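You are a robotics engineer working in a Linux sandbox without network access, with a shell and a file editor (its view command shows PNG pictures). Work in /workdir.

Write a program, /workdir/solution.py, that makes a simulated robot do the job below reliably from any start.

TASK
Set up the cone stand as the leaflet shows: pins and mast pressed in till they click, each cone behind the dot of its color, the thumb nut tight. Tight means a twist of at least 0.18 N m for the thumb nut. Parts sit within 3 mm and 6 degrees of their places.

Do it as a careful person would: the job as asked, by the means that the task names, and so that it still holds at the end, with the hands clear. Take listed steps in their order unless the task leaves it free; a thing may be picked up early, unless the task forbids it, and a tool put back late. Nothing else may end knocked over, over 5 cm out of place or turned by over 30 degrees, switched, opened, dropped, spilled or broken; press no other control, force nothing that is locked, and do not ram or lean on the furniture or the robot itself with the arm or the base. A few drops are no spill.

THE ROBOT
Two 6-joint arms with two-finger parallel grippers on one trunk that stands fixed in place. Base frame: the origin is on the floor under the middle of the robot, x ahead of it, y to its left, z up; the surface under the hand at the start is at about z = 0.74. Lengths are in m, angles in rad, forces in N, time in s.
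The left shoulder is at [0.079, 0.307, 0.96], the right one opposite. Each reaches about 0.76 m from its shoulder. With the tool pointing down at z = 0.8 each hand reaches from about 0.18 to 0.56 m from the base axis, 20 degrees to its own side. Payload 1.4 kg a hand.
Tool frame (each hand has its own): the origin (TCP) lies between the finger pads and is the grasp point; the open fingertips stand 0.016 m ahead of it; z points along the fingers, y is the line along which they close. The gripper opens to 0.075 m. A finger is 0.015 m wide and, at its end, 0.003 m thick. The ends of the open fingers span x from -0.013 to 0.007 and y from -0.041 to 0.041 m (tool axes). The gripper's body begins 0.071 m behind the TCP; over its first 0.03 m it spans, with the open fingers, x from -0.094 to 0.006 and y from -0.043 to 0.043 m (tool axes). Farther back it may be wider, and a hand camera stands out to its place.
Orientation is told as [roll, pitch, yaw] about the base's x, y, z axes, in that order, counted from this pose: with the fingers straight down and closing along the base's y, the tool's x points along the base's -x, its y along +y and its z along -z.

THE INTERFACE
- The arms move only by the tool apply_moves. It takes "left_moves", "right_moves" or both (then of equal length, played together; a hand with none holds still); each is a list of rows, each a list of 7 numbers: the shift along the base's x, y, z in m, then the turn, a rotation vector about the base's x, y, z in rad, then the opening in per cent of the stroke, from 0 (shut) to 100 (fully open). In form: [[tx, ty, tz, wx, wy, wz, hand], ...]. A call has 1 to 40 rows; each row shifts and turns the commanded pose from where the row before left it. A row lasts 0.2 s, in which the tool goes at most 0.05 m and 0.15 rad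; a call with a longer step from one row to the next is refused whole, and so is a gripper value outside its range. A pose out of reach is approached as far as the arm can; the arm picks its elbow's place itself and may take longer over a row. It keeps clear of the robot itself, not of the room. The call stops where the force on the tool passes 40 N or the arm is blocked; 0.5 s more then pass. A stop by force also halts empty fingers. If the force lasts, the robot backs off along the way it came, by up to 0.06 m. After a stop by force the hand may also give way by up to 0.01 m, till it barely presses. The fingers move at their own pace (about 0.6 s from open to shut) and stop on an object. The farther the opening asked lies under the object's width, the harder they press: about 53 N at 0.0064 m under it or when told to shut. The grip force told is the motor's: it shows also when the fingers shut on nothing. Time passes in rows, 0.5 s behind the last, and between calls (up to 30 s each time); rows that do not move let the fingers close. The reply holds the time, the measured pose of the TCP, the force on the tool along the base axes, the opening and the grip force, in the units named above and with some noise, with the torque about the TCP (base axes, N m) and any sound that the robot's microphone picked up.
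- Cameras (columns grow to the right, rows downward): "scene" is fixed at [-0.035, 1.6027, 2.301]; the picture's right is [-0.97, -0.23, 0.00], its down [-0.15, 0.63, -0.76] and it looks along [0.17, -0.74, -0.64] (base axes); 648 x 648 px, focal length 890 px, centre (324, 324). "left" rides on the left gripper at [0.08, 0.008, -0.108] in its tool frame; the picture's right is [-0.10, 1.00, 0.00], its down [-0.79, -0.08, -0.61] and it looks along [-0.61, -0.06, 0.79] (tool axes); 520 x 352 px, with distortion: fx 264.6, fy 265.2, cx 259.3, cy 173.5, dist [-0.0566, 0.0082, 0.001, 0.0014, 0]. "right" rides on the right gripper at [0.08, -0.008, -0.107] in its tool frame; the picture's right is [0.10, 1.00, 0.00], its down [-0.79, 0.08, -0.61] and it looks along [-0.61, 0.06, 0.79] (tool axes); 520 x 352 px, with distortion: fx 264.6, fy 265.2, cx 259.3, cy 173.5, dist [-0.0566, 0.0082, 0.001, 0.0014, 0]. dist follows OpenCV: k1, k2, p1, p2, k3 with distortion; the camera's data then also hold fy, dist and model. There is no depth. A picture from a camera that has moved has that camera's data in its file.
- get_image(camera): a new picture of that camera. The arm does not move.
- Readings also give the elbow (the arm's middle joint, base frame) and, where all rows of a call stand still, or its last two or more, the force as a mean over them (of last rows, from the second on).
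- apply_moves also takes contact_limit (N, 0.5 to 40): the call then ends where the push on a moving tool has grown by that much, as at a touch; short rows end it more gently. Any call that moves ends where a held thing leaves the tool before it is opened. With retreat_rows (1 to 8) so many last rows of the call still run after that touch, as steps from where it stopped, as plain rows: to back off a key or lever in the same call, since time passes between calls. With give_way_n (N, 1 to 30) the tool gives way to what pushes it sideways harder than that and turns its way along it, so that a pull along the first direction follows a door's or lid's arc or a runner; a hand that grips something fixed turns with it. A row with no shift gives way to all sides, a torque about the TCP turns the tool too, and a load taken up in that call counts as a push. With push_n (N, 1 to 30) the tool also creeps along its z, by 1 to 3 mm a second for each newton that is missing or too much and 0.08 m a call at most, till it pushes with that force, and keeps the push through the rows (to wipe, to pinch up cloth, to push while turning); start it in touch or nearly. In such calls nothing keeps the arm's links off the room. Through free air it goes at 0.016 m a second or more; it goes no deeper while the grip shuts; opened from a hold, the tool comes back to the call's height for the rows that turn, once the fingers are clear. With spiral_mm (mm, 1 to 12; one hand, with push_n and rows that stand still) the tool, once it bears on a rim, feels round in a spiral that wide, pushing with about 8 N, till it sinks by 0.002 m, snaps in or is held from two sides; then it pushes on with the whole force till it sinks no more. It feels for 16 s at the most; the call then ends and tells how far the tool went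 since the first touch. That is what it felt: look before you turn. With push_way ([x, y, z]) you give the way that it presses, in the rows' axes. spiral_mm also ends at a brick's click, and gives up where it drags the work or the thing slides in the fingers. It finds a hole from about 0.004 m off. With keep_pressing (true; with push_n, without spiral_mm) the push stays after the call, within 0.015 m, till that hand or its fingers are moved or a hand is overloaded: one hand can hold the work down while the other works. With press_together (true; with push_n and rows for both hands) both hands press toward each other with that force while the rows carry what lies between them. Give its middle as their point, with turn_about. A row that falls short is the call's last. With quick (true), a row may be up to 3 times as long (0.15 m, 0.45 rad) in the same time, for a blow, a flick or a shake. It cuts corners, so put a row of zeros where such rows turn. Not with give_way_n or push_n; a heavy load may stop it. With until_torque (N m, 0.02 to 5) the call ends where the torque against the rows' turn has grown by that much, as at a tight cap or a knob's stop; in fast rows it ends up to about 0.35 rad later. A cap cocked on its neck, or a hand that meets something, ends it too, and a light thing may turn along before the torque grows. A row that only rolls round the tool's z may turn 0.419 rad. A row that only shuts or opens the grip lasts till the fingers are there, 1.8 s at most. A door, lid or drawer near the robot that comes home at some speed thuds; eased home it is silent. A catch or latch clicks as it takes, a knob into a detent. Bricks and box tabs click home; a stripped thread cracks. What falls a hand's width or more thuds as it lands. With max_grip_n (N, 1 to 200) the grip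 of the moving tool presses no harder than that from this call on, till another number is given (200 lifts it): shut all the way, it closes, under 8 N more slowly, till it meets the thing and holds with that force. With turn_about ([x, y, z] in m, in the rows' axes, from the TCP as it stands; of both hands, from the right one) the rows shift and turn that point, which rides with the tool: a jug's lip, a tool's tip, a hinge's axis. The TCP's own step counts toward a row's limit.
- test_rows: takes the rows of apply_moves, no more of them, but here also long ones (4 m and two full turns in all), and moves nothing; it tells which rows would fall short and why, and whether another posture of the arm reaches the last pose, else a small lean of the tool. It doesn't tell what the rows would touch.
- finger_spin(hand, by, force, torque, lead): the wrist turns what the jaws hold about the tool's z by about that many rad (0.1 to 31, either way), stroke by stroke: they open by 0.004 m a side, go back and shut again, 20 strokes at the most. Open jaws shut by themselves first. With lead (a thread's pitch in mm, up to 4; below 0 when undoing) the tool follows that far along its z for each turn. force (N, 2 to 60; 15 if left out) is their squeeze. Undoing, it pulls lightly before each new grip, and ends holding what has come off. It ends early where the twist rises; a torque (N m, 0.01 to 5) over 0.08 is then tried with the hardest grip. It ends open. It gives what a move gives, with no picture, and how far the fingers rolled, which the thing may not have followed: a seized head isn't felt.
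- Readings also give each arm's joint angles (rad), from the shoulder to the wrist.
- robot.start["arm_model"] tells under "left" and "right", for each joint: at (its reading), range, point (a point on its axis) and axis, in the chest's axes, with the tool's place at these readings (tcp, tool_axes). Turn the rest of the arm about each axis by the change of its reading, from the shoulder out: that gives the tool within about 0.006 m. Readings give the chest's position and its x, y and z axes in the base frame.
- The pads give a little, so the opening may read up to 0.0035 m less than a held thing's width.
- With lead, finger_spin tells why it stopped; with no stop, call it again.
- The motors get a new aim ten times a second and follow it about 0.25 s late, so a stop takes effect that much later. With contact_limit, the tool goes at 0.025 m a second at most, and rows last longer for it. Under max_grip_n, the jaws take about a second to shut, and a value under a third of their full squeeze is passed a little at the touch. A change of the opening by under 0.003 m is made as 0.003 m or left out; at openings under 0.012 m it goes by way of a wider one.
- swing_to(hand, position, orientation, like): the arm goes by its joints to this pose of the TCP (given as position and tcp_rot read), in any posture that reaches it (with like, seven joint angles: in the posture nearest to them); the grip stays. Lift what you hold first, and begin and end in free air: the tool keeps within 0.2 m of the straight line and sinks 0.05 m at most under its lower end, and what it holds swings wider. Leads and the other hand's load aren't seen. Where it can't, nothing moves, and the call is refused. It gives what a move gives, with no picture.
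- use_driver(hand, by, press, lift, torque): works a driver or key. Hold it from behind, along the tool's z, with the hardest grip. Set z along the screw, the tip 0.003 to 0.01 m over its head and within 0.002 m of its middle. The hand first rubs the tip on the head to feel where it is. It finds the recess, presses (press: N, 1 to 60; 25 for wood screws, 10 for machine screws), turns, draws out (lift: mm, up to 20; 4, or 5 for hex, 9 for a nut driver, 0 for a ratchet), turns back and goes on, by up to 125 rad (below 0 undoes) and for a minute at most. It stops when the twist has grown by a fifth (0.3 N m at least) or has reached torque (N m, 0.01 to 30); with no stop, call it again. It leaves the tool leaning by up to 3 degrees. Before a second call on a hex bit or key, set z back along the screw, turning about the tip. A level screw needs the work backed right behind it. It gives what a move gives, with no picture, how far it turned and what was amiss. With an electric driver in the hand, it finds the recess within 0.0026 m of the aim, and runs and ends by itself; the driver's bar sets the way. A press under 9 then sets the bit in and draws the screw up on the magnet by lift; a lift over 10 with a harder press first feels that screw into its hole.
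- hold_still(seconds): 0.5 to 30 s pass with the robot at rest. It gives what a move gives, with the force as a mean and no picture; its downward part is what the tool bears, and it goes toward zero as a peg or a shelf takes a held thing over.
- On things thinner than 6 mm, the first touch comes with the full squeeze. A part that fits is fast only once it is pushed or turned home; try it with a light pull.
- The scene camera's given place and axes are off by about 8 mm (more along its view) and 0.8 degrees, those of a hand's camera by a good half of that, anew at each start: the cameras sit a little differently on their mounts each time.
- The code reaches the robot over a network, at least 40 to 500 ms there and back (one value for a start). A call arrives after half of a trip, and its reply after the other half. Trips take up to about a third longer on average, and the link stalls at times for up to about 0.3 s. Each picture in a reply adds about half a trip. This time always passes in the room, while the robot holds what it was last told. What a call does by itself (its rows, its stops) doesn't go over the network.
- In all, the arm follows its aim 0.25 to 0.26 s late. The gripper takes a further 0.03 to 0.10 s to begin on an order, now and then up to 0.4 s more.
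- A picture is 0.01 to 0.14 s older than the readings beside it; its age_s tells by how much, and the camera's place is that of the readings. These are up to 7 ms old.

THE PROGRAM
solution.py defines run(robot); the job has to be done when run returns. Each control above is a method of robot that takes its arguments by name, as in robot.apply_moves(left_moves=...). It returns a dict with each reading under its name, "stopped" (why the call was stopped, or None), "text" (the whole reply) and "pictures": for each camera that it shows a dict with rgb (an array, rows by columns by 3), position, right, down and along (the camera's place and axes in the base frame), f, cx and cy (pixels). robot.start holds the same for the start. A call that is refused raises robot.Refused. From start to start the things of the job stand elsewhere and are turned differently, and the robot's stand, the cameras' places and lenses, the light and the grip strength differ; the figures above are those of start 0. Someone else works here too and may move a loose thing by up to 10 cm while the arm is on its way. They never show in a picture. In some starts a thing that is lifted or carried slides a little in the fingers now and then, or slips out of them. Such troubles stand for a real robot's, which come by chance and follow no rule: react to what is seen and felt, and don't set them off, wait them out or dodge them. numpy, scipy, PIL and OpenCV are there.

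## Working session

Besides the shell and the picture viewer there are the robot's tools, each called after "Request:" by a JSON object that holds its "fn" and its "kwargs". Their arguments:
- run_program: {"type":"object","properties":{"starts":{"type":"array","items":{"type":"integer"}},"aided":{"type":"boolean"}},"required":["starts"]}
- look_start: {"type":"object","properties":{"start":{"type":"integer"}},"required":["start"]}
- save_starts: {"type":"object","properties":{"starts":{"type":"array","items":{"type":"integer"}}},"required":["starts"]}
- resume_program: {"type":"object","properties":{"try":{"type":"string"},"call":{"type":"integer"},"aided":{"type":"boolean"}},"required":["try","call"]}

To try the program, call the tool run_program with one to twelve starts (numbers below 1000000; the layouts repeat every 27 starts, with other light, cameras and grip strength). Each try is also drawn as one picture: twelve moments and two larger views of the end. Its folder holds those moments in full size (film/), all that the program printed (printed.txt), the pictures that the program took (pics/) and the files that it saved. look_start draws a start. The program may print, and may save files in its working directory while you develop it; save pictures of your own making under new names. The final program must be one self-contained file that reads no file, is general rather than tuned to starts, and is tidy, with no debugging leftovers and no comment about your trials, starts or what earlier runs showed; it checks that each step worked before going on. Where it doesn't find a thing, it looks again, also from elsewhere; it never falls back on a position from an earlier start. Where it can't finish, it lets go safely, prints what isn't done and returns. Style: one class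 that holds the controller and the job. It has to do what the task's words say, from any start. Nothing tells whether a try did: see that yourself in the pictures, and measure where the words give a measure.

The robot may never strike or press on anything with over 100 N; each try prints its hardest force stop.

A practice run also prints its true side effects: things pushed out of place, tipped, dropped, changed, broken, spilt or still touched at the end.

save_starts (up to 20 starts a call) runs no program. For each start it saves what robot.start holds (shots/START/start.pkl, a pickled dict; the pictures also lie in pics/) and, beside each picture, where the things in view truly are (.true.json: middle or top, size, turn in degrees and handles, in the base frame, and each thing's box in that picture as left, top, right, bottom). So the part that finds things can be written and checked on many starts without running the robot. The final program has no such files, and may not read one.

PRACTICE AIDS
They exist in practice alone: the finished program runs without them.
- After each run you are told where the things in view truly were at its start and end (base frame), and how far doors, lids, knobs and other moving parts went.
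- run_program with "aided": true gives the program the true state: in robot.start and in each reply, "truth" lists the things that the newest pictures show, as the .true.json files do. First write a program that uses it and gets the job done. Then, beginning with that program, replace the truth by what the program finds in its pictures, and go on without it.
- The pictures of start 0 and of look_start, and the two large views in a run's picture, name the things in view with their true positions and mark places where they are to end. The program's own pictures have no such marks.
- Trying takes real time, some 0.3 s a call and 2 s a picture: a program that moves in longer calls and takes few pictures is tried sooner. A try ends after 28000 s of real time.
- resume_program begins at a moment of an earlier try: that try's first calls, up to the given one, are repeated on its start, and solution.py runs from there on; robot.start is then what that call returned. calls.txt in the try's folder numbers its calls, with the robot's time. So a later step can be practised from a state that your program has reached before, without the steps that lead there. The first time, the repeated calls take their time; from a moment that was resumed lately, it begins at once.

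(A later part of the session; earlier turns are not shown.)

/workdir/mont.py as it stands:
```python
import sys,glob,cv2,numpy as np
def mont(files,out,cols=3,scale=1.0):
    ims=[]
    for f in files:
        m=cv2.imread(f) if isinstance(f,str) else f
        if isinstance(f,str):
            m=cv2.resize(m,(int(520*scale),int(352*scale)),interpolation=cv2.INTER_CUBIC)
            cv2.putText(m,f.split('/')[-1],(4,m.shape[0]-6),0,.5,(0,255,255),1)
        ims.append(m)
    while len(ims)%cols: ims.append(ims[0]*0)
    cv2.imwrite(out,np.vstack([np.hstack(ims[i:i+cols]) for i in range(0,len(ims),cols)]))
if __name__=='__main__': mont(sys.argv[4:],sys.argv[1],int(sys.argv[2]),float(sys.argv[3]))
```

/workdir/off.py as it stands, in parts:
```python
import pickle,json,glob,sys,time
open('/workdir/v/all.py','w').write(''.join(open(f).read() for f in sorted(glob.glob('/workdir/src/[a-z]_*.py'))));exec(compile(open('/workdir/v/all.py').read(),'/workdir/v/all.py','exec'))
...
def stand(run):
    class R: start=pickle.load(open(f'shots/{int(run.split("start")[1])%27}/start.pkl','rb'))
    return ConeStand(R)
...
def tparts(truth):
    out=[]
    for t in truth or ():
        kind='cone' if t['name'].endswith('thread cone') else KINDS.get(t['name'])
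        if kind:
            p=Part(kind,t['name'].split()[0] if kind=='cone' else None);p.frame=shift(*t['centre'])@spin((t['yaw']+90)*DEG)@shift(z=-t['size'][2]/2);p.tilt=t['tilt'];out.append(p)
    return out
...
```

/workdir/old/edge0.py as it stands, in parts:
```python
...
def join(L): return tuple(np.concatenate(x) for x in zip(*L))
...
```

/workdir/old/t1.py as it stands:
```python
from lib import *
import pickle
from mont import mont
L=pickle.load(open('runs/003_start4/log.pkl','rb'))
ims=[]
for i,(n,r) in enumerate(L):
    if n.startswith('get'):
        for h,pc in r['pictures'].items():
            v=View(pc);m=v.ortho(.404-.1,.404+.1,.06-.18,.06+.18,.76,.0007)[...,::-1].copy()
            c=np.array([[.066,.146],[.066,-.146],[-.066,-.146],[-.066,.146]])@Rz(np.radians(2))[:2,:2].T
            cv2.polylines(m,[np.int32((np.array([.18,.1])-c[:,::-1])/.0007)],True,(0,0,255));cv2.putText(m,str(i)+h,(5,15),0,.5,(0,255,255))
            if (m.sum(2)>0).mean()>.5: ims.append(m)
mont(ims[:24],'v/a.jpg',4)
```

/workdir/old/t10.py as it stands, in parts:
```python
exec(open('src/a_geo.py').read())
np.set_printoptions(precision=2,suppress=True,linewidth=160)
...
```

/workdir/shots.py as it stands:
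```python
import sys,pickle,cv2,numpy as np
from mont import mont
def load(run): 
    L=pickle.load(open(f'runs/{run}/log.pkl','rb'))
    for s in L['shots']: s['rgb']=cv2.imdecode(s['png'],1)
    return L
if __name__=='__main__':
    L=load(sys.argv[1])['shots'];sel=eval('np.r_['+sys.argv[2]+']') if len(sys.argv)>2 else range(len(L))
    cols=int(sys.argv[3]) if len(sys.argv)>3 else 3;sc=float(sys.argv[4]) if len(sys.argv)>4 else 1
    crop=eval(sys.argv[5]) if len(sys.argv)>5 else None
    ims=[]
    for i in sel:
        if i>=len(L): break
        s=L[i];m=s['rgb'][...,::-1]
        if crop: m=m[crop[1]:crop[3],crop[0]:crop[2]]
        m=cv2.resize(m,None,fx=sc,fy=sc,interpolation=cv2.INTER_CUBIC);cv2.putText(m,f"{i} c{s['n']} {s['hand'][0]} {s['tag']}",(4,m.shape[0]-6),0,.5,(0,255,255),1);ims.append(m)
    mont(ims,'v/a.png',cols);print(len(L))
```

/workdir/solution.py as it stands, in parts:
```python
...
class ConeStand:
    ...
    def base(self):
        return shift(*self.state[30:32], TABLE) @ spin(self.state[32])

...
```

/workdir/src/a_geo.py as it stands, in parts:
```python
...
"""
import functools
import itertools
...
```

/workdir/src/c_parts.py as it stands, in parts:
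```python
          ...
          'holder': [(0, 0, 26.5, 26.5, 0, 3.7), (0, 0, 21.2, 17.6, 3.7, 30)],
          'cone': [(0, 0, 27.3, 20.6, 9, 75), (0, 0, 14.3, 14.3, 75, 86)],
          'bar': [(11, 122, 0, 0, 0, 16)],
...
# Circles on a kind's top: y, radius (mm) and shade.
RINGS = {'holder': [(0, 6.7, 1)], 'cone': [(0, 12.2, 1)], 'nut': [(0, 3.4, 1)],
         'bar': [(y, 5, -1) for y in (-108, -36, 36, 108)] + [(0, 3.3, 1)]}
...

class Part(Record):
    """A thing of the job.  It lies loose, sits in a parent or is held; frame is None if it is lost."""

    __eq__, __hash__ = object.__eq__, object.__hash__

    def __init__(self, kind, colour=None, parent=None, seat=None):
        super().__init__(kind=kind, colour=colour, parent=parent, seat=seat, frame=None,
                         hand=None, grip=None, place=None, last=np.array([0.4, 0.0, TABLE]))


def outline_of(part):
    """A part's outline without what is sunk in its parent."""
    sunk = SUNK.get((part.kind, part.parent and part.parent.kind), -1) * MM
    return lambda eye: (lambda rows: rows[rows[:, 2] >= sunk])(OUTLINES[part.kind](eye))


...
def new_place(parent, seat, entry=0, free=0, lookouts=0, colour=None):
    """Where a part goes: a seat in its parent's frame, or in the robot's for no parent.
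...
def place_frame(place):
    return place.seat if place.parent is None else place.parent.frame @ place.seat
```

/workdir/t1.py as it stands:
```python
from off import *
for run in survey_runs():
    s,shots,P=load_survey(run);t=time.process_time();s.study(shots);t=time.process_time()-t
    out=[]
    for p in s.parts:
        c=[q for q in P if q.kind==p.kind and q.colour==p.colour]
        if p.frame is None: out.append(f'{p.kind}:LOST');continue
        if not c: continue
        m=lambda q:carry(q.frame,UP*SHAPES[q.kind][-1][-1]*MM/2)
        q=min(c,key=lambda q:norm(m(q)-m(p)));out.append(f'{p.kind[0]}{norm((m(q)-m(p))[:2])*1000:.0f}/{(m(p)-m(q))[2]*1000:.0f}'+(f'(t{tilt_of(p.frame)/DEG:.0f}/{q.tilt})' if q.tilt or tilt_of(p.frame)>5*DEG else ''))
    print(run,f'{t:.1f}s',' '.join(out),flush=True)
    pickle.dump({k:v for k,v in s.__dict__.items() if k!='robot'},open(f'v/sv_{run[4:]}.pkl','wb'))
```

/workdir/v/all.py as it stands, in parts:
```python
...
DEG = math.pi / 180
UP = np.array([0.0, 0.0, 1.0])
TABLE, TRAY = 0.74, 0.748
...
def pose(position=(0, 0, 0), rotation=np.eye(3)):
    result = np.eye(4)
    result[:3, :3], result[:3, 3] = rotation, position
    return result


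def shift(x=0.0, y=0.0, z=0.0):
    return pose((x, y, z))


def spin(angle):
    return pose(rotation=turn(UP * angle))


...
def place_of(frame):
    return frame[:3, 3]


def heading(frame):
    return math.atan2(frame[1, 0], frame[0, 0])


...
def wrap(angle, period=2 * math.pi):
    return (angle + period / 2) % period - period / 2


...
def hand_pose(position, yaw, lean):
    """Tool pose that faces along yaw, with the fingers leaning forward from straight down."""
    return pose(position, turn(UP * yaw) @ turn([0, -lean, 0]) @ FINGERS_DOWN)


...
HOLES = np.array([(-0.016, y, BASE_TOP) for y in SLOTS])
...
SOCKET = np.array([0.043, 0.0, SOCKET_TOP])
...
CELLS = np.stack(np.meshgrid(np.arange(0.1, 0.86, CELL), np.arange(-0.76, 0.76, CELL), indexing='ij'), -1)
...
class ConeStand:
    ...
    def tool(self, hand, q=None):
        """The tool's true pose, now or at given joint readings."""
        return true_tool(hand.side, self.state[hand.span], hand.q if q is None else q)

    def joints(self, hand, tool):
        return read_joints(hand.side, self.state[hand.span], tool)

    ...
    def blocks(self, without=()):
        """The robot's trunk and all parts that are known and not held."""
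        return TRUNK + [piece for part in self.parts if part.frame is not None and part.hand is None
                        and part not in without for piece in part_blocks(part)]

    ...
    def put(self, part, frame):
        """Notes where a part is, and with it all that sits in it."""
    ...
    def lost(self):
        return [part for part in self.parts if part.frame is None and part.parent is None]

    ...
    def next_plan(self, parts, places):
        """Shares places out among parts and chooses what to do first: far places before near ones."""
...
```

```bash
cd /workdir; sed -i "s/27.3, 20.6, 9, 75/27.3, 20.4, 9, 75/; s/'cone': \[(0, 12.2, 1)\]/'cone': [(0, 11.9, 1)]/" src/c_parts.py; python3 t1.py
```

```text
017_start0 4.9s p0/0 p0/-1 p1/-1 p1/-2 m2/-1 c1/-1 c0/-1 c1/-1 c0/-2 b1/-0 h2/-3 h2/-2(t17/18) h1/-4 h3/-5 n5/-5
017_start1 5.7s p2/-1 p2/-1 p2/-1 p2/-1 m2/-1 c4/-1 c3/-1 c4/-2 c5/-4 b5/-3(t16/0) h1/-5(t14/14) h2/-5 h4/-5(t14/11) h4/-3 n5/-3(t7/0)
018_start10 4.7s p4/-1 p3/-1 p3/-1 p2/-1 m4/-1 c6/-3 c3/-2 c5/-2 c1/-2 b9/3(t35/3) h2/-2 h5/2 h4/0 h5/2 n6/-5
018_start13 5.0s p3/-4 p2/-3 p2/-3 p2/-2 m2/-4 c1/-1 c1/-1 c1/-1 c4/-1 b2/5(t11/0) h1/-2(t10/10) h1/-1 h2/-5(t12/12) h4/-2(t11/10) n6/-4
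018_start2 4.9s p2/-3 p1/-3 p1/-3 p1/-3 m1/-3 c1/-3 c0/-2 c1/-4 c0/-3 b2/5(t6/14) h3/-2 h3/-3(t11/12) h3/2 h2/-4 n3/-4
018_start21 4.9s p1/-2 p1/-3 p1/-4 p1/-4 m1/-3 c1/-2 c2/-2 c1/-1 c2/-1 b1/-1 h0/-1 h1/-1 h1/-4 h4/1 n2/-4(t5/0)
018_start23 5.0s p4/-0 p4/-0 p4/-0 p4/-0 m4/-1 c5/-2 c4/-2 c5/-2 c4/-2 b5/-4 h2/-2(t10/11) h2/-1 h3/-2 h1/-2 n3/-5
018_start26 5.2s p4/-3 p4/-3 p4/-3 p4/-3 m4/-3 c3/-2 c2/-2 c2/-2 c1/-2 b2/-1(t12/15) h1/-1 h1/-1 h3/-3 h1/-2(t13/14) n0/-6
018_start3 4.9s p4/-2 p3/-2 p4/-2 p4/-1 m3/-2 c2/-3 c1/-2 c2/-2 c2/-4 b1/-1(t20/24) h0/-6(t11/11) h1/-3 h2/-5 h2/-7(t15/15) n3/-5
018_start5 4.9s p1/-1 p1/-1 p1/-1 p1/-2 m1/-1 c2/-3 c2/-5 c2/-2 c3/-3 b3/-2 h2/-2(t11/13) h2/-3 h2/-3 h1/-1 n1/-6
018_start6 5.4s p2/-1 p2/-1 p1/-1 p1/-2 m2/-1 c4/-3 c3/-4 c3/-2 c2/-4 b1/-0(t28/32) h2/-2 h2/0 h1/1 h2/-3 n2/-5(t6/0)
018_start9 5.4s p1/-4 p1/-4 p1/-4 p1/-4 m1/-4 c4/-3 c3/-3 c4/-3 c5/-3 b4/-1(t6/0) h3/-4 h2/-3 h3/-0 h5/1 n1/-5
```

```bash
cd /workdir; cat >> off.py <<'E'
def true_things(k):
    T={}
    for c in('scene','left','right'):
        for th in json.load(open(f'shots/{k}/pics/000_{c}.true.json'))['things']: T[(th['name'],tuple(th['centre']))]=th
    return list(T.values())
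def true_stand(k):
    s=stand(f'start{k}');T=true_things(k);P=tparts(T);s.colours=['yellow','green','red','blue'];s.ceiling=TRAY
    b=[t for t in T if 'stand base' in t['name']][0];s.put(s.base,shift(*b['centre'][:2],TABLE)@spin((b['yaw']+90)*DEG))
    pins=sorted([place_of(p.frame) for p in P if p.kind=='pin'],key=lambda p:p[1]);d=pins[-1]-pins[0]
    s.put(s.rack,shift(*np.mean(pins,0)[:2],TRAY)@spin(math.atan2(-d[0],d[1])))
    for p in s.lost():
        c=[q for q in P if q.kind==p.kind and q.colour==p.colour]
        if c: P.remove(c[0]);f=c[0].frame;s.put(p,f@spin(wrap(heading(f),math.pi)-heading(f)))
        else: s.parts.remove(p)
    for h in s.hands: h.q=s.joints(h,hand_pose((0.24,-0.45*h.side,1.03),-0.6*h.side,20*DEG));h.aim=h.read=s.tool(h)
    return s
E
cat > t4.py <<'E'
from off import *
def seq(s):
    out=[]
    def do(parts,places):
        o=[]
        while parts:
            plan=s.next_plan(parts,places[:len(parts)]);p=plan.part;parts.remove(p);places=[q for q in places if q is not plan.place]
            o.append(f'{plan.hand.name[0]}{plan.lean/DEG:.0f}:{plan.ease*10:.0f}' if plan.ease>0 else 'XX')
            p.parent,p.seat=plan.place.parent,plan.place.seat;s.put(p,place_frame(plan.place))
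        out.append(p.kind[0].upper()+' '+' '.join(o))
    K=lambda k:[p for p in s.parts if p.kind==k]
    do(K('pin'),[new_place(s.base,pose(h-UP*.012),12) for h in HOLES])
    do(K('holder'),[new_place(s.base,pose(h),70) for h in HOLES])
    do(K('cone'),[new_place(s.base,pose(h+UP*.0035),66,colour=c) for h,c in zip(HOLES,s.colours)])
    do([s.mast],[new_place(s.base,pose(SOCKET-UP*.024),24)])
    do([s.bar],[new_place(s.mast,shift(z=.162),28)])
    do([s.nut],[new_place(s.bar,shift(z=.016),12)])
    return ' '.join(out)
if __name__=='__main__':
  for k in eval(sys.argv[1]):
    s=true_stand(k);t=time.time();x=s.base.frame[0,3]
    if len(sys.argv)>2: s.put(s.base,shift(min(0,float(sys.argv[2])-x))@s.base.frame)
    print(k,f'{x:.3f},{s.base.frame[1,3]:.2f}',seq(s),f'{time.time()-t:.0f}s',flush=True)
E
export OMP_NUM_THREADS=1; (python3 t4.py "range(0,27,2)" > v/o1.txt &  python3 t4.py "range(1,27,2)" > v/o2.txt; wait); sort -k2 v/o1.txt v/o2.txt
```

```text
11 0.385,-0.03 P l25:10 l25:10 l25:10 l25:10 H l12:10 l12:10 r3:6 XX C r23:9 r15:10 r15:10 r15:9 M l25:9 B r23:8 N l32:5 15s
22 0.392,-0.08 P l25:10 l25:10 l25:10 r25:9 H l12:10 l12:10 r12:10 XX C r15:10 r15:10 r15:10 r15:9 M l37:7 B XX N r38:6 10s
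24 0.404,-0.03 P l25:10 l25:10 l25:10 l25:10 H l12:10 r12:10 l12:10 l35:3 C r23:9 r15:10 r15:10 r15:10 M l31:8 B r23:7 N l38:5 14s
4 0.404,0.06 P l25:10 l25:10 l25:10 l25:10 H l12:10 r12:10 XX XX C r36:7 r23:9 r15:10 r15:10 M l18:10 B r35:2 N l32:6 15s
3 0.406,-0.08 P l25:10 l25:10 l25:10 r32:9 H l35:6 l28:8 l12:10 l12:9 C r15:10 r15:10 r15:9 r15:9 M l43:6 B XX N r38:6 12s
6 0.406,0.02 P l25:10 l25:10 l25:10 l25:10 H l12:8 l12:9 r12:10 l3:9 C r30:8 r23:9 r15:10 r15:10 M l25:9 B XX N l26:6 12s
10 0.414,0.01 P l25:10 l25:10 l25:10 l25:10 H l12:10 l12:10 r35:4 l12:9 C r30:8 r15:9 r15:10 r15:9 M l25:9 B r40:5 N l32:5 11s
26 0.416,-0.03 P l32:9 l25:10 l25:10 l25:10 H l12:10 r12:10 l3:7 XX C r23:9 r15:10 r15:10 r15:9 M l31:8 B XX N l44:5 15s
5 0.417,-0.03 P l25:10 l25:10 l25:10 l25:10 H l28:8 l12:10 l12:9 XX C r23:9 r15:10 r15:10 r15:10 M l31:8 B r30:5 N l38:5 15s
16 0.430,0.01 P l25:10 l25:10 l25:10 l25:10 H l35:6 r46:5 l12:10 l20:9 C r30:8 r23:9 r15:10 r15:10 M l25:8 B l40:6 N l32:5 10s
2 0.432,0.06 P l25:10 l25:10 l25:10 l25:10 H l12:10 r20:9 l12:10 l12:10 C r42:6 r30:8 r23:9 r15:9 M l18:9 B l30:7 N l26:6 13s
9 0.436,-0.03 P l32:9 l25:10 l25:10 l25:10 H l41:5 l12:10 r12:10 l12:9 C r30:8 r15:9 r15:10 r15:10 M l37:7 B r35:6 N l44:5 14s
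8 0.453,0.02 P l25:10 l25:10 l25:10 l25:10 H l28:8 l20:9 l12:10 l3:8 C r36:7 r30:8 r15:10 r15:10 M l31:8 B r40:4 N l44:5 11s
0 0.456,-0.08 P l32:9 l25:10 l25:10 r38:8 H l20:9 l12:10 r12:10 r28:8 C r23:9 r15:10 r15:9 r15:9 M l43:4 B r40:5 N r44:5 11s
7 0.456,-0.13 P l38:8 l25:10 l25:10 r25:10 H l28:8 l20:9 r12:9 r12:10 C r15:10 r15:9 r15:9 r15:9 M XX B r40:4 N r44:6 13s
25 0.470,-0.09 P l32:9 l25:10 l25:10 r38:8 H l41:6 l12:9 r12:9 r12:10 C r23:9 r15:10 r15:9 r15:9 M XX B r40:3 N r44:5 10s
17 0.488,-0.09 P l38:8 l25:10 l25:10 r44:8 H l28:8 l20:9 r12:10 r28:8 C r30:8 r23:9 r15:9 r15:9 M XX B r40:1 N XX 14s
1 0.493,-0.14 P l50:7 l32:9 l25:10 r32:9 H l35:6 l28:8 r12:9 r46:6 C r30:8 r15:9 r15:9 r15:9 M XX B XX N r44:5 10s
12 0.496,0.02 P l32:9 l25:10 l25:10 l25:10 H l41:5 r12:9 l20:9 l12:10 C r42:6 r36:7 r23:8 r23:9 M l43:7 B XX N l44:4 9s
18 0.500,0.03 P l32:9 l25:10 l25:10 l25:10 H l28:8 r12:10 l20:9 l12:9 C r42:6 r36:7 r23:8 r15:9 M l37:7 B XX N l44:4 10s
21 0.502,0.08 P l25:10 l25:10 l25:10 l25:10 H r20:9 l28:7 l12:10 l41:6 C r48:5 r42:6 r36:7 r23:8 M l37:7 B XX N l38:4 9s
23 0.515,0.01 P l32:9 l25:10 l25:10 l25:10 H l20:9 l20:9 XX C r48:6 r36:7 r30:8 r15:9 M l43:7 B XX N l44:3 8s
13 0.551,-0.04 P l50:7 l38:8 l32:9 l25:10 H l35:7 l28:8 r20:9 XX C r42:6 r36:7 r30:8 r30:8 M XX B XX N XX 10s
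14 0.557,-0.09 P l50:7 l38:8 l25:9 r50:7 H l46:5 l28:8 r20:9 r20:9 C r36:7 r36:7 r30:8 r30:8 M XX B XX N XX 8s
20 0.560,-0.03 P l50:7 l38:8 l32:9 l25:10 H l35:7 l28:8 r41:6 r20:9 C r48:6 r36:7 r36:7 r30:8 M XX B XX N XX 10s
15 0.567,-0.08 P l50:7 l38:8 l32:9 r50:7 H l46:5 l28:8 r35:7 XX C r42:7 r36:7 r30:7 r36:7 M XX B XX N XX 9s
19 0.570,-0.07 P l50:7 l38:8 l32:9 r50:7 H l35:7 r28:8 r20:9 XX C r42:6 r36:7 r30:8 r23:8 M XX B XX N XX 9s
```

```bash
cd /workdir; cat old/x3.py | tail -22; echo ------; cat old/x5.py | tail -14; echo -----; cat old/x6.py | tail -12;  echo -----; cat old/x7.py | tail -18; grep -h "bear\|heard" runs/011_start4/printed.txt | cut -c1-170 | tail -14
```

```text
    s.park(R)
    s.xpick(L, m, (0, 0, 0.145), 0, 30, 0.04, 60, 0.04)
    top = s.base @ pose(SOCKET)
    goal = s.xhover(L, m, top); p = place_of(top)
    s.xview(R, p, 60, 40, 0.2, 'side')
    s.bear(L, goal, p, [0, 1, 2, 3, 3]); s.look(L, 'touch')
    s.bear(L, shift(z=-0.004) @ goal, p, [3] * 7, 1.0); s.look(L, 'wiggle'); s.look(R, 'wiggle'); s.off(m, top)
    depth = (place_of(goal) - place_of(s.tool(L)))[2]
    if depth < 0.003:
        s.bear(L, shift(z=-0.004) @ goal, p, [3] * 11, 2.0); s.look(L, 'wiggle2'); s.off(m, top)
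    f0 = 3
    for f in (5, 6, 8, 10, 14, 18, 22, 26, 30):
        depth = (place_of(goal) - place_of(s.tool(L)))[2]
        if depth < 0.003: break
        r = s.bear(L, shift(z=-depth - 0.003) @ goal, p, np.linspace(f0, f, 3)); f0 = f
        if 'heard' in r['text'] or r['stopped']: break
    s.look(L, 'pressed'); s.off(m, top)
    depth = (place_of(goal) - place_of(s.tool(L)))[2] - f0 * 0.0003
    s.bear(L, shift(z=-depth) @ goal, p, np.linspace(f0, 0, 7))
    s.xrelease(L, m, top, 0.04, 0.06)
    s.look(R, 'done')
    s.checkpoint('mast')
------
    s.xpick(R, b, place_of(g), heading(b.frame) / DEG + 90, lean, 0.045, 40, 0.05)
    goal = s.xhover(R, b, top); p = place_of(top)
    s.travel(L, hand_pose(p + (-0.10, 0.12, 0.02), -45 * DEG, 45 * DEG)); s.look(L, 'side')
    for z in (0.008, 0.014, 0.020, 0.026, 0.032, 0.036):
        s.bear(R, shift(z=-z) @ goal, p, [1] * 7, 1.0); s.off(b, top)
    s.look(R, 'down'); s.look(L, 'down')
    s.xrelease(R, b, top, 0.04, 0.05); s.look(L, 'done'); s.park(R); s.tell('bar', 'mast')
    s.checkpoint('bar')
    n = get('nut', 0)
    g = hand_pose((0, 0, 0.0095), 0, 25 * DEG) @ shift(0.001, 0, -0.009)
    s.xpick(L, n, place_of(g), 10, 25, 0.042, 20, 0.05)
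    s.travel(L, hand_pose((0.30, 0.08, 1.03), -60 * DEG, 70 * DEG)); s.look(L, 'up')
    s.travel(R, hand_pose((0.36, -0.03, 0.99), 100 * DEG, 70 * DEG)); s.look(R, 'under'); s.park(R)
    s.checkpoint('nut')
-----
            path = [q + 0.85 * JOINT_SLACK * np.clip((q - q0) / 0.004, -1, 1) + lead_for(L.side, q, p, -UP * 3) for q0, q in zip(qs, qs[1:])]
            s.send(L, s.leg(L, s.aimed_joints(L), path[0])[:-1] + path); a = b
            t = pose(p + UP * z) @ spin(a) @ g; d = gap(t @ n.grip, s.tool(L) @ n.grip)
            print(f'stroke {stroke} off {(place_of(s.tool(L) @ n.grip) - p) * 1000} rot {d[3:] / DEG} F {L.force} T {L.torque * 100} open {L.opening * 1000:.1f}')
        s.look(L, 'stroke'); s.off(n, top); z = place_of(s.true_frame('nut', p))[2] - p[2]
        s.bear(L, pose(p + UP * z) @ spin(a) @ g, p, [0, 0])
        if stroke < 1 and z > -0.0015: break
        s.open_to(L, 0.037)
        qs = [s.joints_for(L, pose(p + UP * z) @ spin(t) @ g) for t in np.linspace(a, hi - 0.3, int(abs(a - hi) / 0.12) + 2)]; a = hi - 0.3
        s.send(L, [q + 0.85 * JOINT_SLACK * np.clip((q - q0) / 0.004, -1, 1) for q0, q in zip(qs, qs[1:])])
        s.look(L, 'back'); s.off(n, top); s.shut(L, 20)
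    s.checkpoint('strokes')
-----
        parts = 1 if stroke < 7 else 4
        for part in range(parts):
            b = hi + (lo - hi) * (part + 1) / parts
            angles = np.linspace(a, b, int(abs(a - b) / 0.12) + 2)
            qs = [s.joints_for(L, pose(p1 + UP * z) @ spin(t) @ g) for t in angles]
            path = [q + 0.85 * JOINT_SLACK * np.clip((q - q0) / 0.004, -1, 1) for q0, q in zip(qs, qs[1:])]
            r = s.send(L, s.leg(L, s.aimed_joints(L), path[0])[:-1] + path + path[-1:] * 2); a = b
            t = pose(p + UP * z) @ spin(a) @ g; d = gap(t @ n.grip, s.tool(L) @ n.grip)
            qc = s.aimed_joints(L); _, P, A = forward(-1, L.q); J = np.vstack([np.cross(A, p - P).T, A.T]); W = np.linalg.solve(J.T, JOINT_STIFFNESS * (qc - backward(-1, L.read)))
            print(f'stroke {stroke} off {(place_of(s.tool(L) @ n.grip) - p) * 1000} rot {d[3:] / DEG} W {W[:3]} {W[3:]*100} T {L.torque * 100} open {L.opening * 1000:.1f} grip {r["left_grip_force"]}')
        if stroke > 5: s.look(L, 'stroke'); s.off(n, top); s.tell('stand base')
        z = max(z - 0.00034, -0.012)
        s.open_to(L, 0.037)
        qs = [s.joints_for(L, pose(p1 + UP * z) @ spin(t) @ g) for t in np.linspace(a, hi, int(abs(a - hi) / 0.12) + 2)]; a = hi
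        s.send(L, [q + 0.85 * JOINT_SLACK * np.clip((q - q0) / 0.004, -1, 1) for q0, q in zip(qs, qs[1:])])
        s.shut(L, 20)
        if stroke == 7: s.checkpoint('neartight')
    s.open_to(L, 0.037); s.slide(L, shift(z=0.04) @ s.tool(L))
[134 t258] bear 3 off [ 0.6  1.1 -3.5] rot [0.3 0.1 0.1] dq [-1.4  3.6  7.6 -8.1  3.6 -0.2] F [ 6.6 -6.2  1.3] T [ 5. -3.  0.] open 11.2
[136 t261] bear 3 off [-0.8 -0.2 -6.1] rot [ 0.4  0.2 -0.1] dq [  2.6   6.2  13.4 -12.5   3.6  -0.2] F [ 0.2  0.7 -0.5] T [ 0. -7.  0.] open 11.2
[139 t263] bear 4 off [-0.5  0.3 -3.8] rot [ 0.2  0.2 -0. ] dq [ 0.6  4.2  7.4 -6.6  1.6 -0.2] F [ 1.9 -0.6  2.1] T [ 7. -2.  1.] open 11.2
[140 t264] bear 5 off [-1.4  0.8 -3.2] rot [0.3 0.4 0.1] dq [ 0.6  3.9  5.4 -0.2  1.6  1.8] F [ 1.8 -1.7  3.5] T [ 1. -2. -1.] open 11.2
[141 t266] bear 6 off [-1.7  0.9  3.2] rot [0.1 0.2 0.2] dq [ 0.6 -5.9 -3.8 13.7  1.6  3.8] F [ 4.1 -2.7  8.6] T [11.  8.  1.] open 11.2
[142 t267] bear 8 off [-2.1  1.3  2.5] rot [0.2 0.2 0.1] dq [ 0.6 -5.8 -1.  12.8  1.6  1.8] F [ 2.2 -1.1  9.6] T [5. 5. 2.] open 11.2
[143 t269] bear 10 off [-2.6  0.5  3. ] rot [ 0.2  0.2 -0. ] dq [ 2.6 -6.1 -2.7 14.8  1.6  1.8] F [ 5.1 -3.1 11.4] T [ 6.  2. -2.] open 11.2
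[144 t270] bear 14 off [-2.4  1.1  2.1] rot [ 0.2  0.4 -0. ] dq [ 0.6 -4.1 -2.7 14.8 -0.4 -0.2] F [-4.3  2.7 11.8] T [ -1. -15.  -2.] open 11.2
[145 t272] bear 18 off [-3.5 -0.1  2.6] rot [ 0.4  0.2 -0.3] dq [ 5.6 -6.5 -0.5 14.   3.6 -0.2] F [-3.3  2.1 18.2] T [-19.  -5.  -4.] open 11.2
[146 t273] bear 22 off [-4.2  1.3  1.6] rot [ 0.4  0.6 -0.3] dq [ 2.6 -6.7  3.3 15.4 -0.4 -2.2] F [ 1.2 -0.6 22. ] T [-3. -4.  2.] open 11.2
[147 t275] bear 26 off [-5.   1.2  2.2] rot [ 0.5  0.8 -0.3] dq [ 3.6 -4.5 -3.1 24.5 -0.4 -2.2] F [ 3.4 -2.8 28.4] T [-6. -1. -1.] open 11.2
   [148 t276] heard: snap
[148 t276] bear 30 off [-5.   1.8 -3.1] rot [ 0.7  1.2 -0.3] dq [ 2.6  4.1  3.3 16.6 -0.4 -2.2] F [ 2.6 -2.5 29.2] T [5. 0. 9.] open 11.2
[150 t279] bear 0 off [0.  0.4 0.6] rot [ 0.1 -0.3  0. ] dq [ 0.6 -4.9  6.  -5.1  3.6 -0.2] F [-5.8  4.  -3.9] T [ -1. -42.  -2.] open 11.2
```

```bash
cd /workdir; grep -v "truth\|  off" runs/016_start4/printed.txt | cut -c1-120 | head -24; grep "^stroke" runs/015_start4/printed.txt | cut -c1-150 | sed -n '5,22p'; python3 - <<'E'
import pickle
L=pickle.load(open('runs/016_start4/log.pkl','rb'))
c=L['calls'][3];print(c[1],c[3].keys());print(c[3]['text'])
E
```

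```text
0 rot [-0.5  0.   0.3] Tz 6 open 25.0 grip 16.9
1 rot [-0.   0.   0.2] Tz 5 open 24.6 grip 13.4
1 rot [-0.1 -0.1  0.4] Tz 12 open 24.6 grip 13.3
1 rot [-0.4  0.1  0.9] Tz 12 open 25.0 grip 14.8
1 rot [-0.8  0.2  1.2] Tz 14 open 25.1 grip 14.9
2 rot [ 0.  -0.4  0.8] Tz 13 open 24.2 grip 16.2
2 rot [-0.4 -0.2  1. ] Tz 22 open 25.0 grip 20.6
2 rot [-0.7  0.4  1.4] Tz 28 open 25.0 grip 21.6
2 rot [-1.   0.4  1.5] Tz 26 open 24.8 grip 20.3
3 rot [-0.  -0.6  2.2] Tz 33 open 25.0 grip 27.6
3 rot [-0.5 -0.1  2. ] Tz 35 open 25.0 grip 28.0
3 rot [-0.9  0.1  2.5] Tz 40 open 24.5 grip 25.8
3 rot [-0.8  0.4  1.8] Tz 32 open 24.0 grip 22.8
4 rot [-0.5 -0.5  2.7] Tz 46 open 25.0 grip 33.8
4 rot [-0.7 -0.2  2.8] Tz 48 open 24.6 grip 32.9
4 rot [-1.   0.4  3. ] Tz 51 open 24.2 grip 30.1
4 rot [-1.1  0.9  1.6] Tz 32 open 23.8 grip 28.2
5 rot [-0.2 -0.5  2.9] Tz 50 open 24.8 grip 37.7
5 rot [-0.7 -0.3  3. ] Tz 47 open 24.5 grip 31.6
5 rot [-0.9  0.3  2.7] Tz 44 open 24.0 grip 32.7
5 rot [-0.7  0.8  1.8] Tz 26 open 23.7 grip 31.9
6 rot [-0.6 -0.4  3.7] Tz 66 open 24.3 grip 43.1
6 rot [-0.4 -0.8  3.1] Tz 59 open 23.8 grip 40.3
6 rot [-0.1 -1.6  1.1] Tz 39 open 23.4 grip 38.0
stroke 4 off [ 3.1  0.7 -8.9] rot [-0.1  0.1  0.2] W [-17.3   8.5 -10.8] [-277.9 -438.   113.8] T [  3. -17.   5.] open 25.0 grip 16.7
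stroke 5 off [ 3.3  0.5 -7.9] rot [-0.   0.1  0.3] W [-21.2  10.6 -13.3] [-342.4 -541.6  140. ] T [ 2. -5.  1.] open 24.2 grip 15.8
stroke 6 off [ 3.8  0.8 -8.6] rot [-0.3  0.3 -0. ] W [-38.5  17.8 -22.8] [-585.1 -983.5  272. ] T [  7. -27.  12.] open 25.1 grip 17.3
stroke 7 off [ 2.8  2.8 -7.2] rot [-0.  -0.5  0.9] W [-9.6  8.5 -6.5] [-224.1 -301.1  -71.5] T [-6. -1.  9.] open 24.2 grip 16.1
stroke 7 off [ 2.6  0.8 -7.9] rot [ 0.1 -0.   0.4] W [-3.8  3.7 -3.7] [-107.5 -117.4  -17.9] T [-4. -6.  3.] open 24.3 grip 16.1
stroke 7 off [ 3.6  0.8 -7.9] rot [0.2 0.2 0.5] W [-8.7  6.  -6.9] [-192.3 -243.8   24.7] T [  2. -11.  10.] open 24.2 grip 16.5
stroke 7 off [ 3.7 -0.2 -7.6] rot [-0.1  0.3 -0.1] W [-42.1  19.6 -25.3] [ -642.1 -1083.2   297.3] T [ -4. -24.   5.] open 24.2 grip 16.3
stroke 8 off [ 1.4  2.7 -8.4] rot [0.2 0.  0.6] W [-14.   11.8  -9.3] [-310.3 -439.9  -92.6] T [8. 4. 4.] open 25.0 grip 16.8
stroke 8 off [ 1.5  2.1 -8.9] rot [-0.1  0.4  0.5] W [-5.7  4.7 -4.8] [-138.2 -174.7  -15.3] T [-1. -5. 10.] open 25.0 grip 16.2
stroke 8 off [ 2.7  1.9 -9.5] rot [-0.1  0.2  0.1] W [-8.2  4.9 -6.3] [-165.8 -227.7   33.9] T [  3. -16.   5.] open 25.0 grip 16.5
stroke 8 off [ 3.2  0.8 -8.6] rot [0.1 0.4 0.3] W [-21.8  10.9 -13.8] [-355.5 -556.6  141.3] T [ 5. -9.  6.] open 25.0 grip 16.9
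stroke 9 off [ 2.1  2.3 -8.6] rot [0.2 0.1 0.5] W [-19.2  15.5 -12.4] [-408.2 -595.4 -112. ] T [-4. -4. 11.] open 24.8 grip 16.7
stroke 9 off [ 2.1  2.  -9.2] rot [0.  0.2 0.6] W [-3.2  3.4 -3.3] [ -97.4 -103.2  -20.7] T [ 4. -4. 12.] open 24.8 grip 16.6
stroke 9 off [ 2.1  3.  -9.8] rot [-0.3  0.   1.2] W [-1.1  1.6 -2.4] [-48.8 -38.  -22.6] T [ 4. -7. 19.] open 25.0 grip 17.6
stroke 9 off [ 3.3  3.6 -9.6] rot [-0.4  0.4  1.6] W [-10.7   5.8  -7.7] [-191.1 -270.1   42.6] T [ 9. -8. 24.] open 25.0 grip 19.1
stroke 10 off [ 3.7  2.6 -8.9] rot [-0.  -0.2  1.1] W [-18.7  14.7 -11.7] [-381.8 -569.5 -110.7] T [ 9.  5. 14.] open 24.5 grip 19.1
stroke 10 off [ 4.   0.  -8.7] rot [-0.2 -0.5  1.4] W [-2.4  3.2 -2.5] [-78.9 -71.8 -38. ] T [ 3. -3. 25.] open 25.0 grip 21.4
stroke 10 off [  1.9   3.9 -10.3] rot [-0.6  0.5  1.6] W [-5.6  4.  -5.4] [-134.7 -164.3   -4.9] T [ 7. -9. 27.] open 25.0 grip 22.3
apply_moves dict_keys(['stopped', 'text', 'time_s', 'left_position', 'left_tcp_rot', 'left_ft_force', 'left_ft_torque', 'left_opening', 'left_grip_force', 'left_joint angles', 'left_elbow', 'right_position', 'right_tcp_rot', 'right_ft_force', 'right_ft_torque', 'right_opening', 'right_grip_force', 'right_joint angles', 'right_elbow', "left joints allow a turn about the tool's z of", 'chest position', 'chest axes'])
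time_s: 671.5
left_position: [0.4438, 0.0606, 0.9659]
left_tcp_rot: [0.017, -0.449, 0.375]
left_ft_force: [-4.8, 4.4, -1.2]
left_ft_torque: [-0.07, 0.08, -0.12]
left_opening: 0.037
left_grip_force: 0.0
left_joint angles: [0.621, 0.597, 0.0, 1.103, 1.203, 1.953, 0.953]
left_elbow: [0.1969, 0.202, 1.1779]
right_position: [0.2428, -0.4452, 1.0376]
right_tcp_rot: [0.009, -0.353, -0.546]
right_ft_force: [-0.2, -0.2, -0.2]
right_ft_torque: [0.0, 0.0, 0.0]
right_opening: 0.0397
right_grip_force: 0.1
right_joint angles: [-0.688, -0.274, 0.0, 1.827, 1.241, 1.513, -0.133]
right_elbow: [0.0199, -0.2668, 1.214]
left joints allow a turn about the tool's z of: [3.142, -1.047]
chest position: [-0.0002, 0.0003, 0.9601]
chest axes: [[1.0, 0.0, 0.0], [0.0, 1.0, 0.0], [0.0, 0.0, 1.0]]
```

```bash
cd /workdir; cat >> off.py <<'E'
def load_sv(k):
    s=stand(f'start{k}');s.__dict__.update(pickle.load(open(f'v/sv_start{k}.pkl','rb')));s.ceiling=TRAY
    for h in s.hands: h.q=s.joints(h,hand_pose((0.24,-0.45*h.side,1.03),-0.6*h.side,20*DEG));h.aim=h.read=s.tool(h)
    return s
def topmap(s,sc=1):
    m=np.zeros(s.bare.shape+(3,),np.uint8);m[s.bare]=(90,140,170);m[s.tray]=(150,120,100)
    pts=np.c_[CELLS.reshape(-1,2)]
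    for b in s.blocks():
        x,y,yaw,hx,hy,r,lo,hi=b;d=pts-(x,y)
        ins=np.hypot(np.maximum(abs(d@(math.cos(yaw),math.sin(yaw)))-hx,0),np.maximum(abs(d@(-math.sin(yaw),math.cos(yaw)))-hy,0))<=r
        ins=ins.reshape(m.shape[:2]);m[ins]=m[ins]*.4+np.array((255,255,255) if hi<.77 and hy>.14 else (0,0,200))*.6
    return cv2.resize(m[::-1,::-1],None,fx=sc,fy=sc,interpolation=cv2.INTER_NEAREST)
E
sed -i 's/^import pickle,json,glob,sys,time/import pickle,json,glob,sys,time,__main__/' off.py; echo "__main__.Part=Part" >> off.py
cat > t5.py <<'E'
from off import *
ims=[]
for k in (0,1,2,3,5,6,9,10,13,21,23,26):
    s=load_sv(k);m=topmap(s);cv2.putText(m,str(k),(2,12),0,.5,(0,255,255));ims.append(m)
mont(ims,'v/a.png',3)
E
python3 t1.py >/dev/null; python3 t5.py
```

```text
Traceback (most recent call last):
  File "/workdir/t5.py", line 4, in <module>
    s=load_sv(k);m=topmap(s);cv2.putText(m,str(k),(2,12),0,.5,(0,255,255));ims.append(m)
  File "/workdir/off.py", line 70, in load_sv
    s=stand(f'start{k}');s.__dict__.update(pickle.load(open(f'v/sv_start{k}.pkl','rb')));s.ceiling=TRAY
                                           ~~~~~~~~~~~^^^^^^^^^^^^^^^^^^^^^^^^^^^^^^^^^
TypeError: Part.__init__() missing 1 required positional argument: 'kind'
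```

View /workdir/v/a.png

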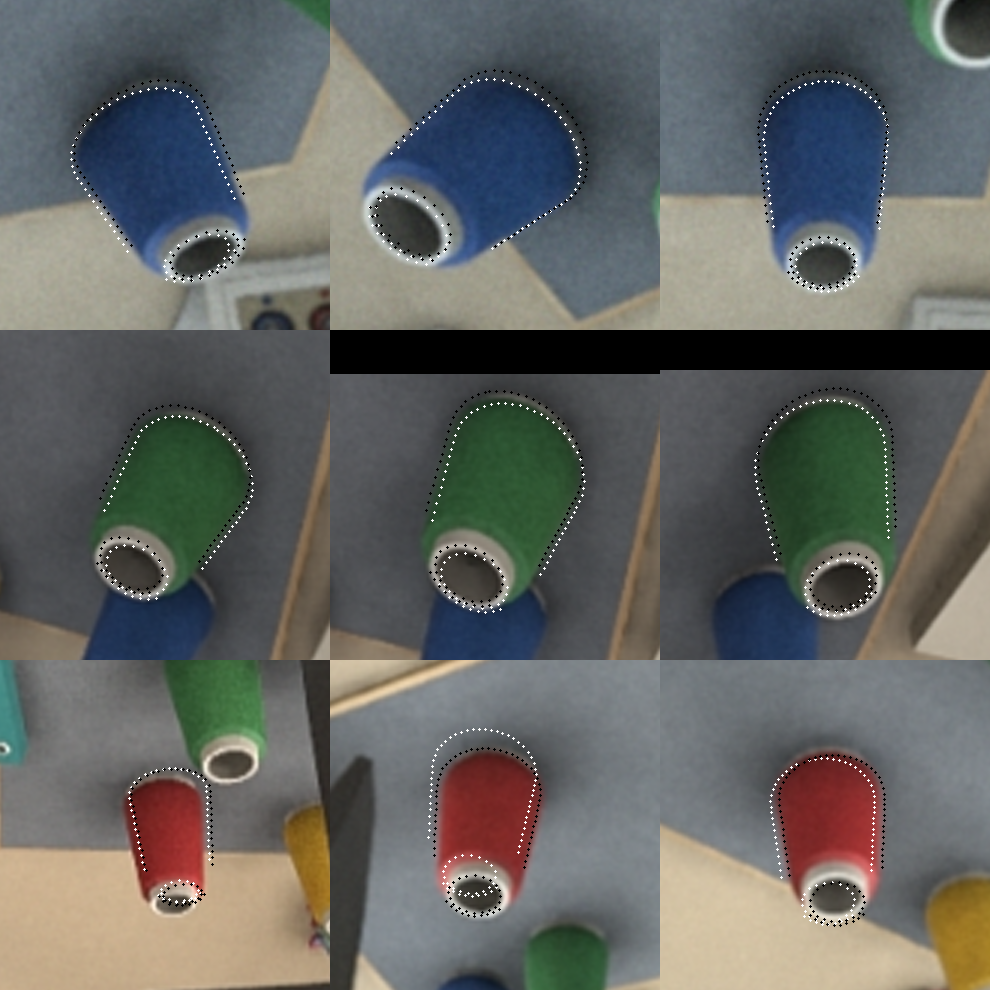

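```bash
cd /workdir; python3 - <<'E'
s=open('src/c_parts.py').read()
a=s.index('class Part(');b=s.index('def outline_of')
s=s[:a]+'''@dataclasses.dataclass(eq=False, repr=False)
class Part:
    """A thing of the job.  It lies loose, sits in a parent or is held by a hand."""
    kind: str
    colour: str = None
    parent: object = None
    seat: object = None       # its pose in its parent's frame
    frame: object = None      # None while it is lost
    last: tuple = (0.4, 0.0, TABLE)
    hand: object = None
    grip: object = None       # its pose in the tool's frame
    done: bool = False


'''+s[b:]
open('src/c_parts.py','w').write(s)
s=open('src/a_geo.py').read()
s=s.replace('import functools','import dataclasses\nimport functools')
open('src/a_geo.py','w').write(s)
E
python3 t1.py >/dev/null && python3 t5.py
```

```text
(no output)
```

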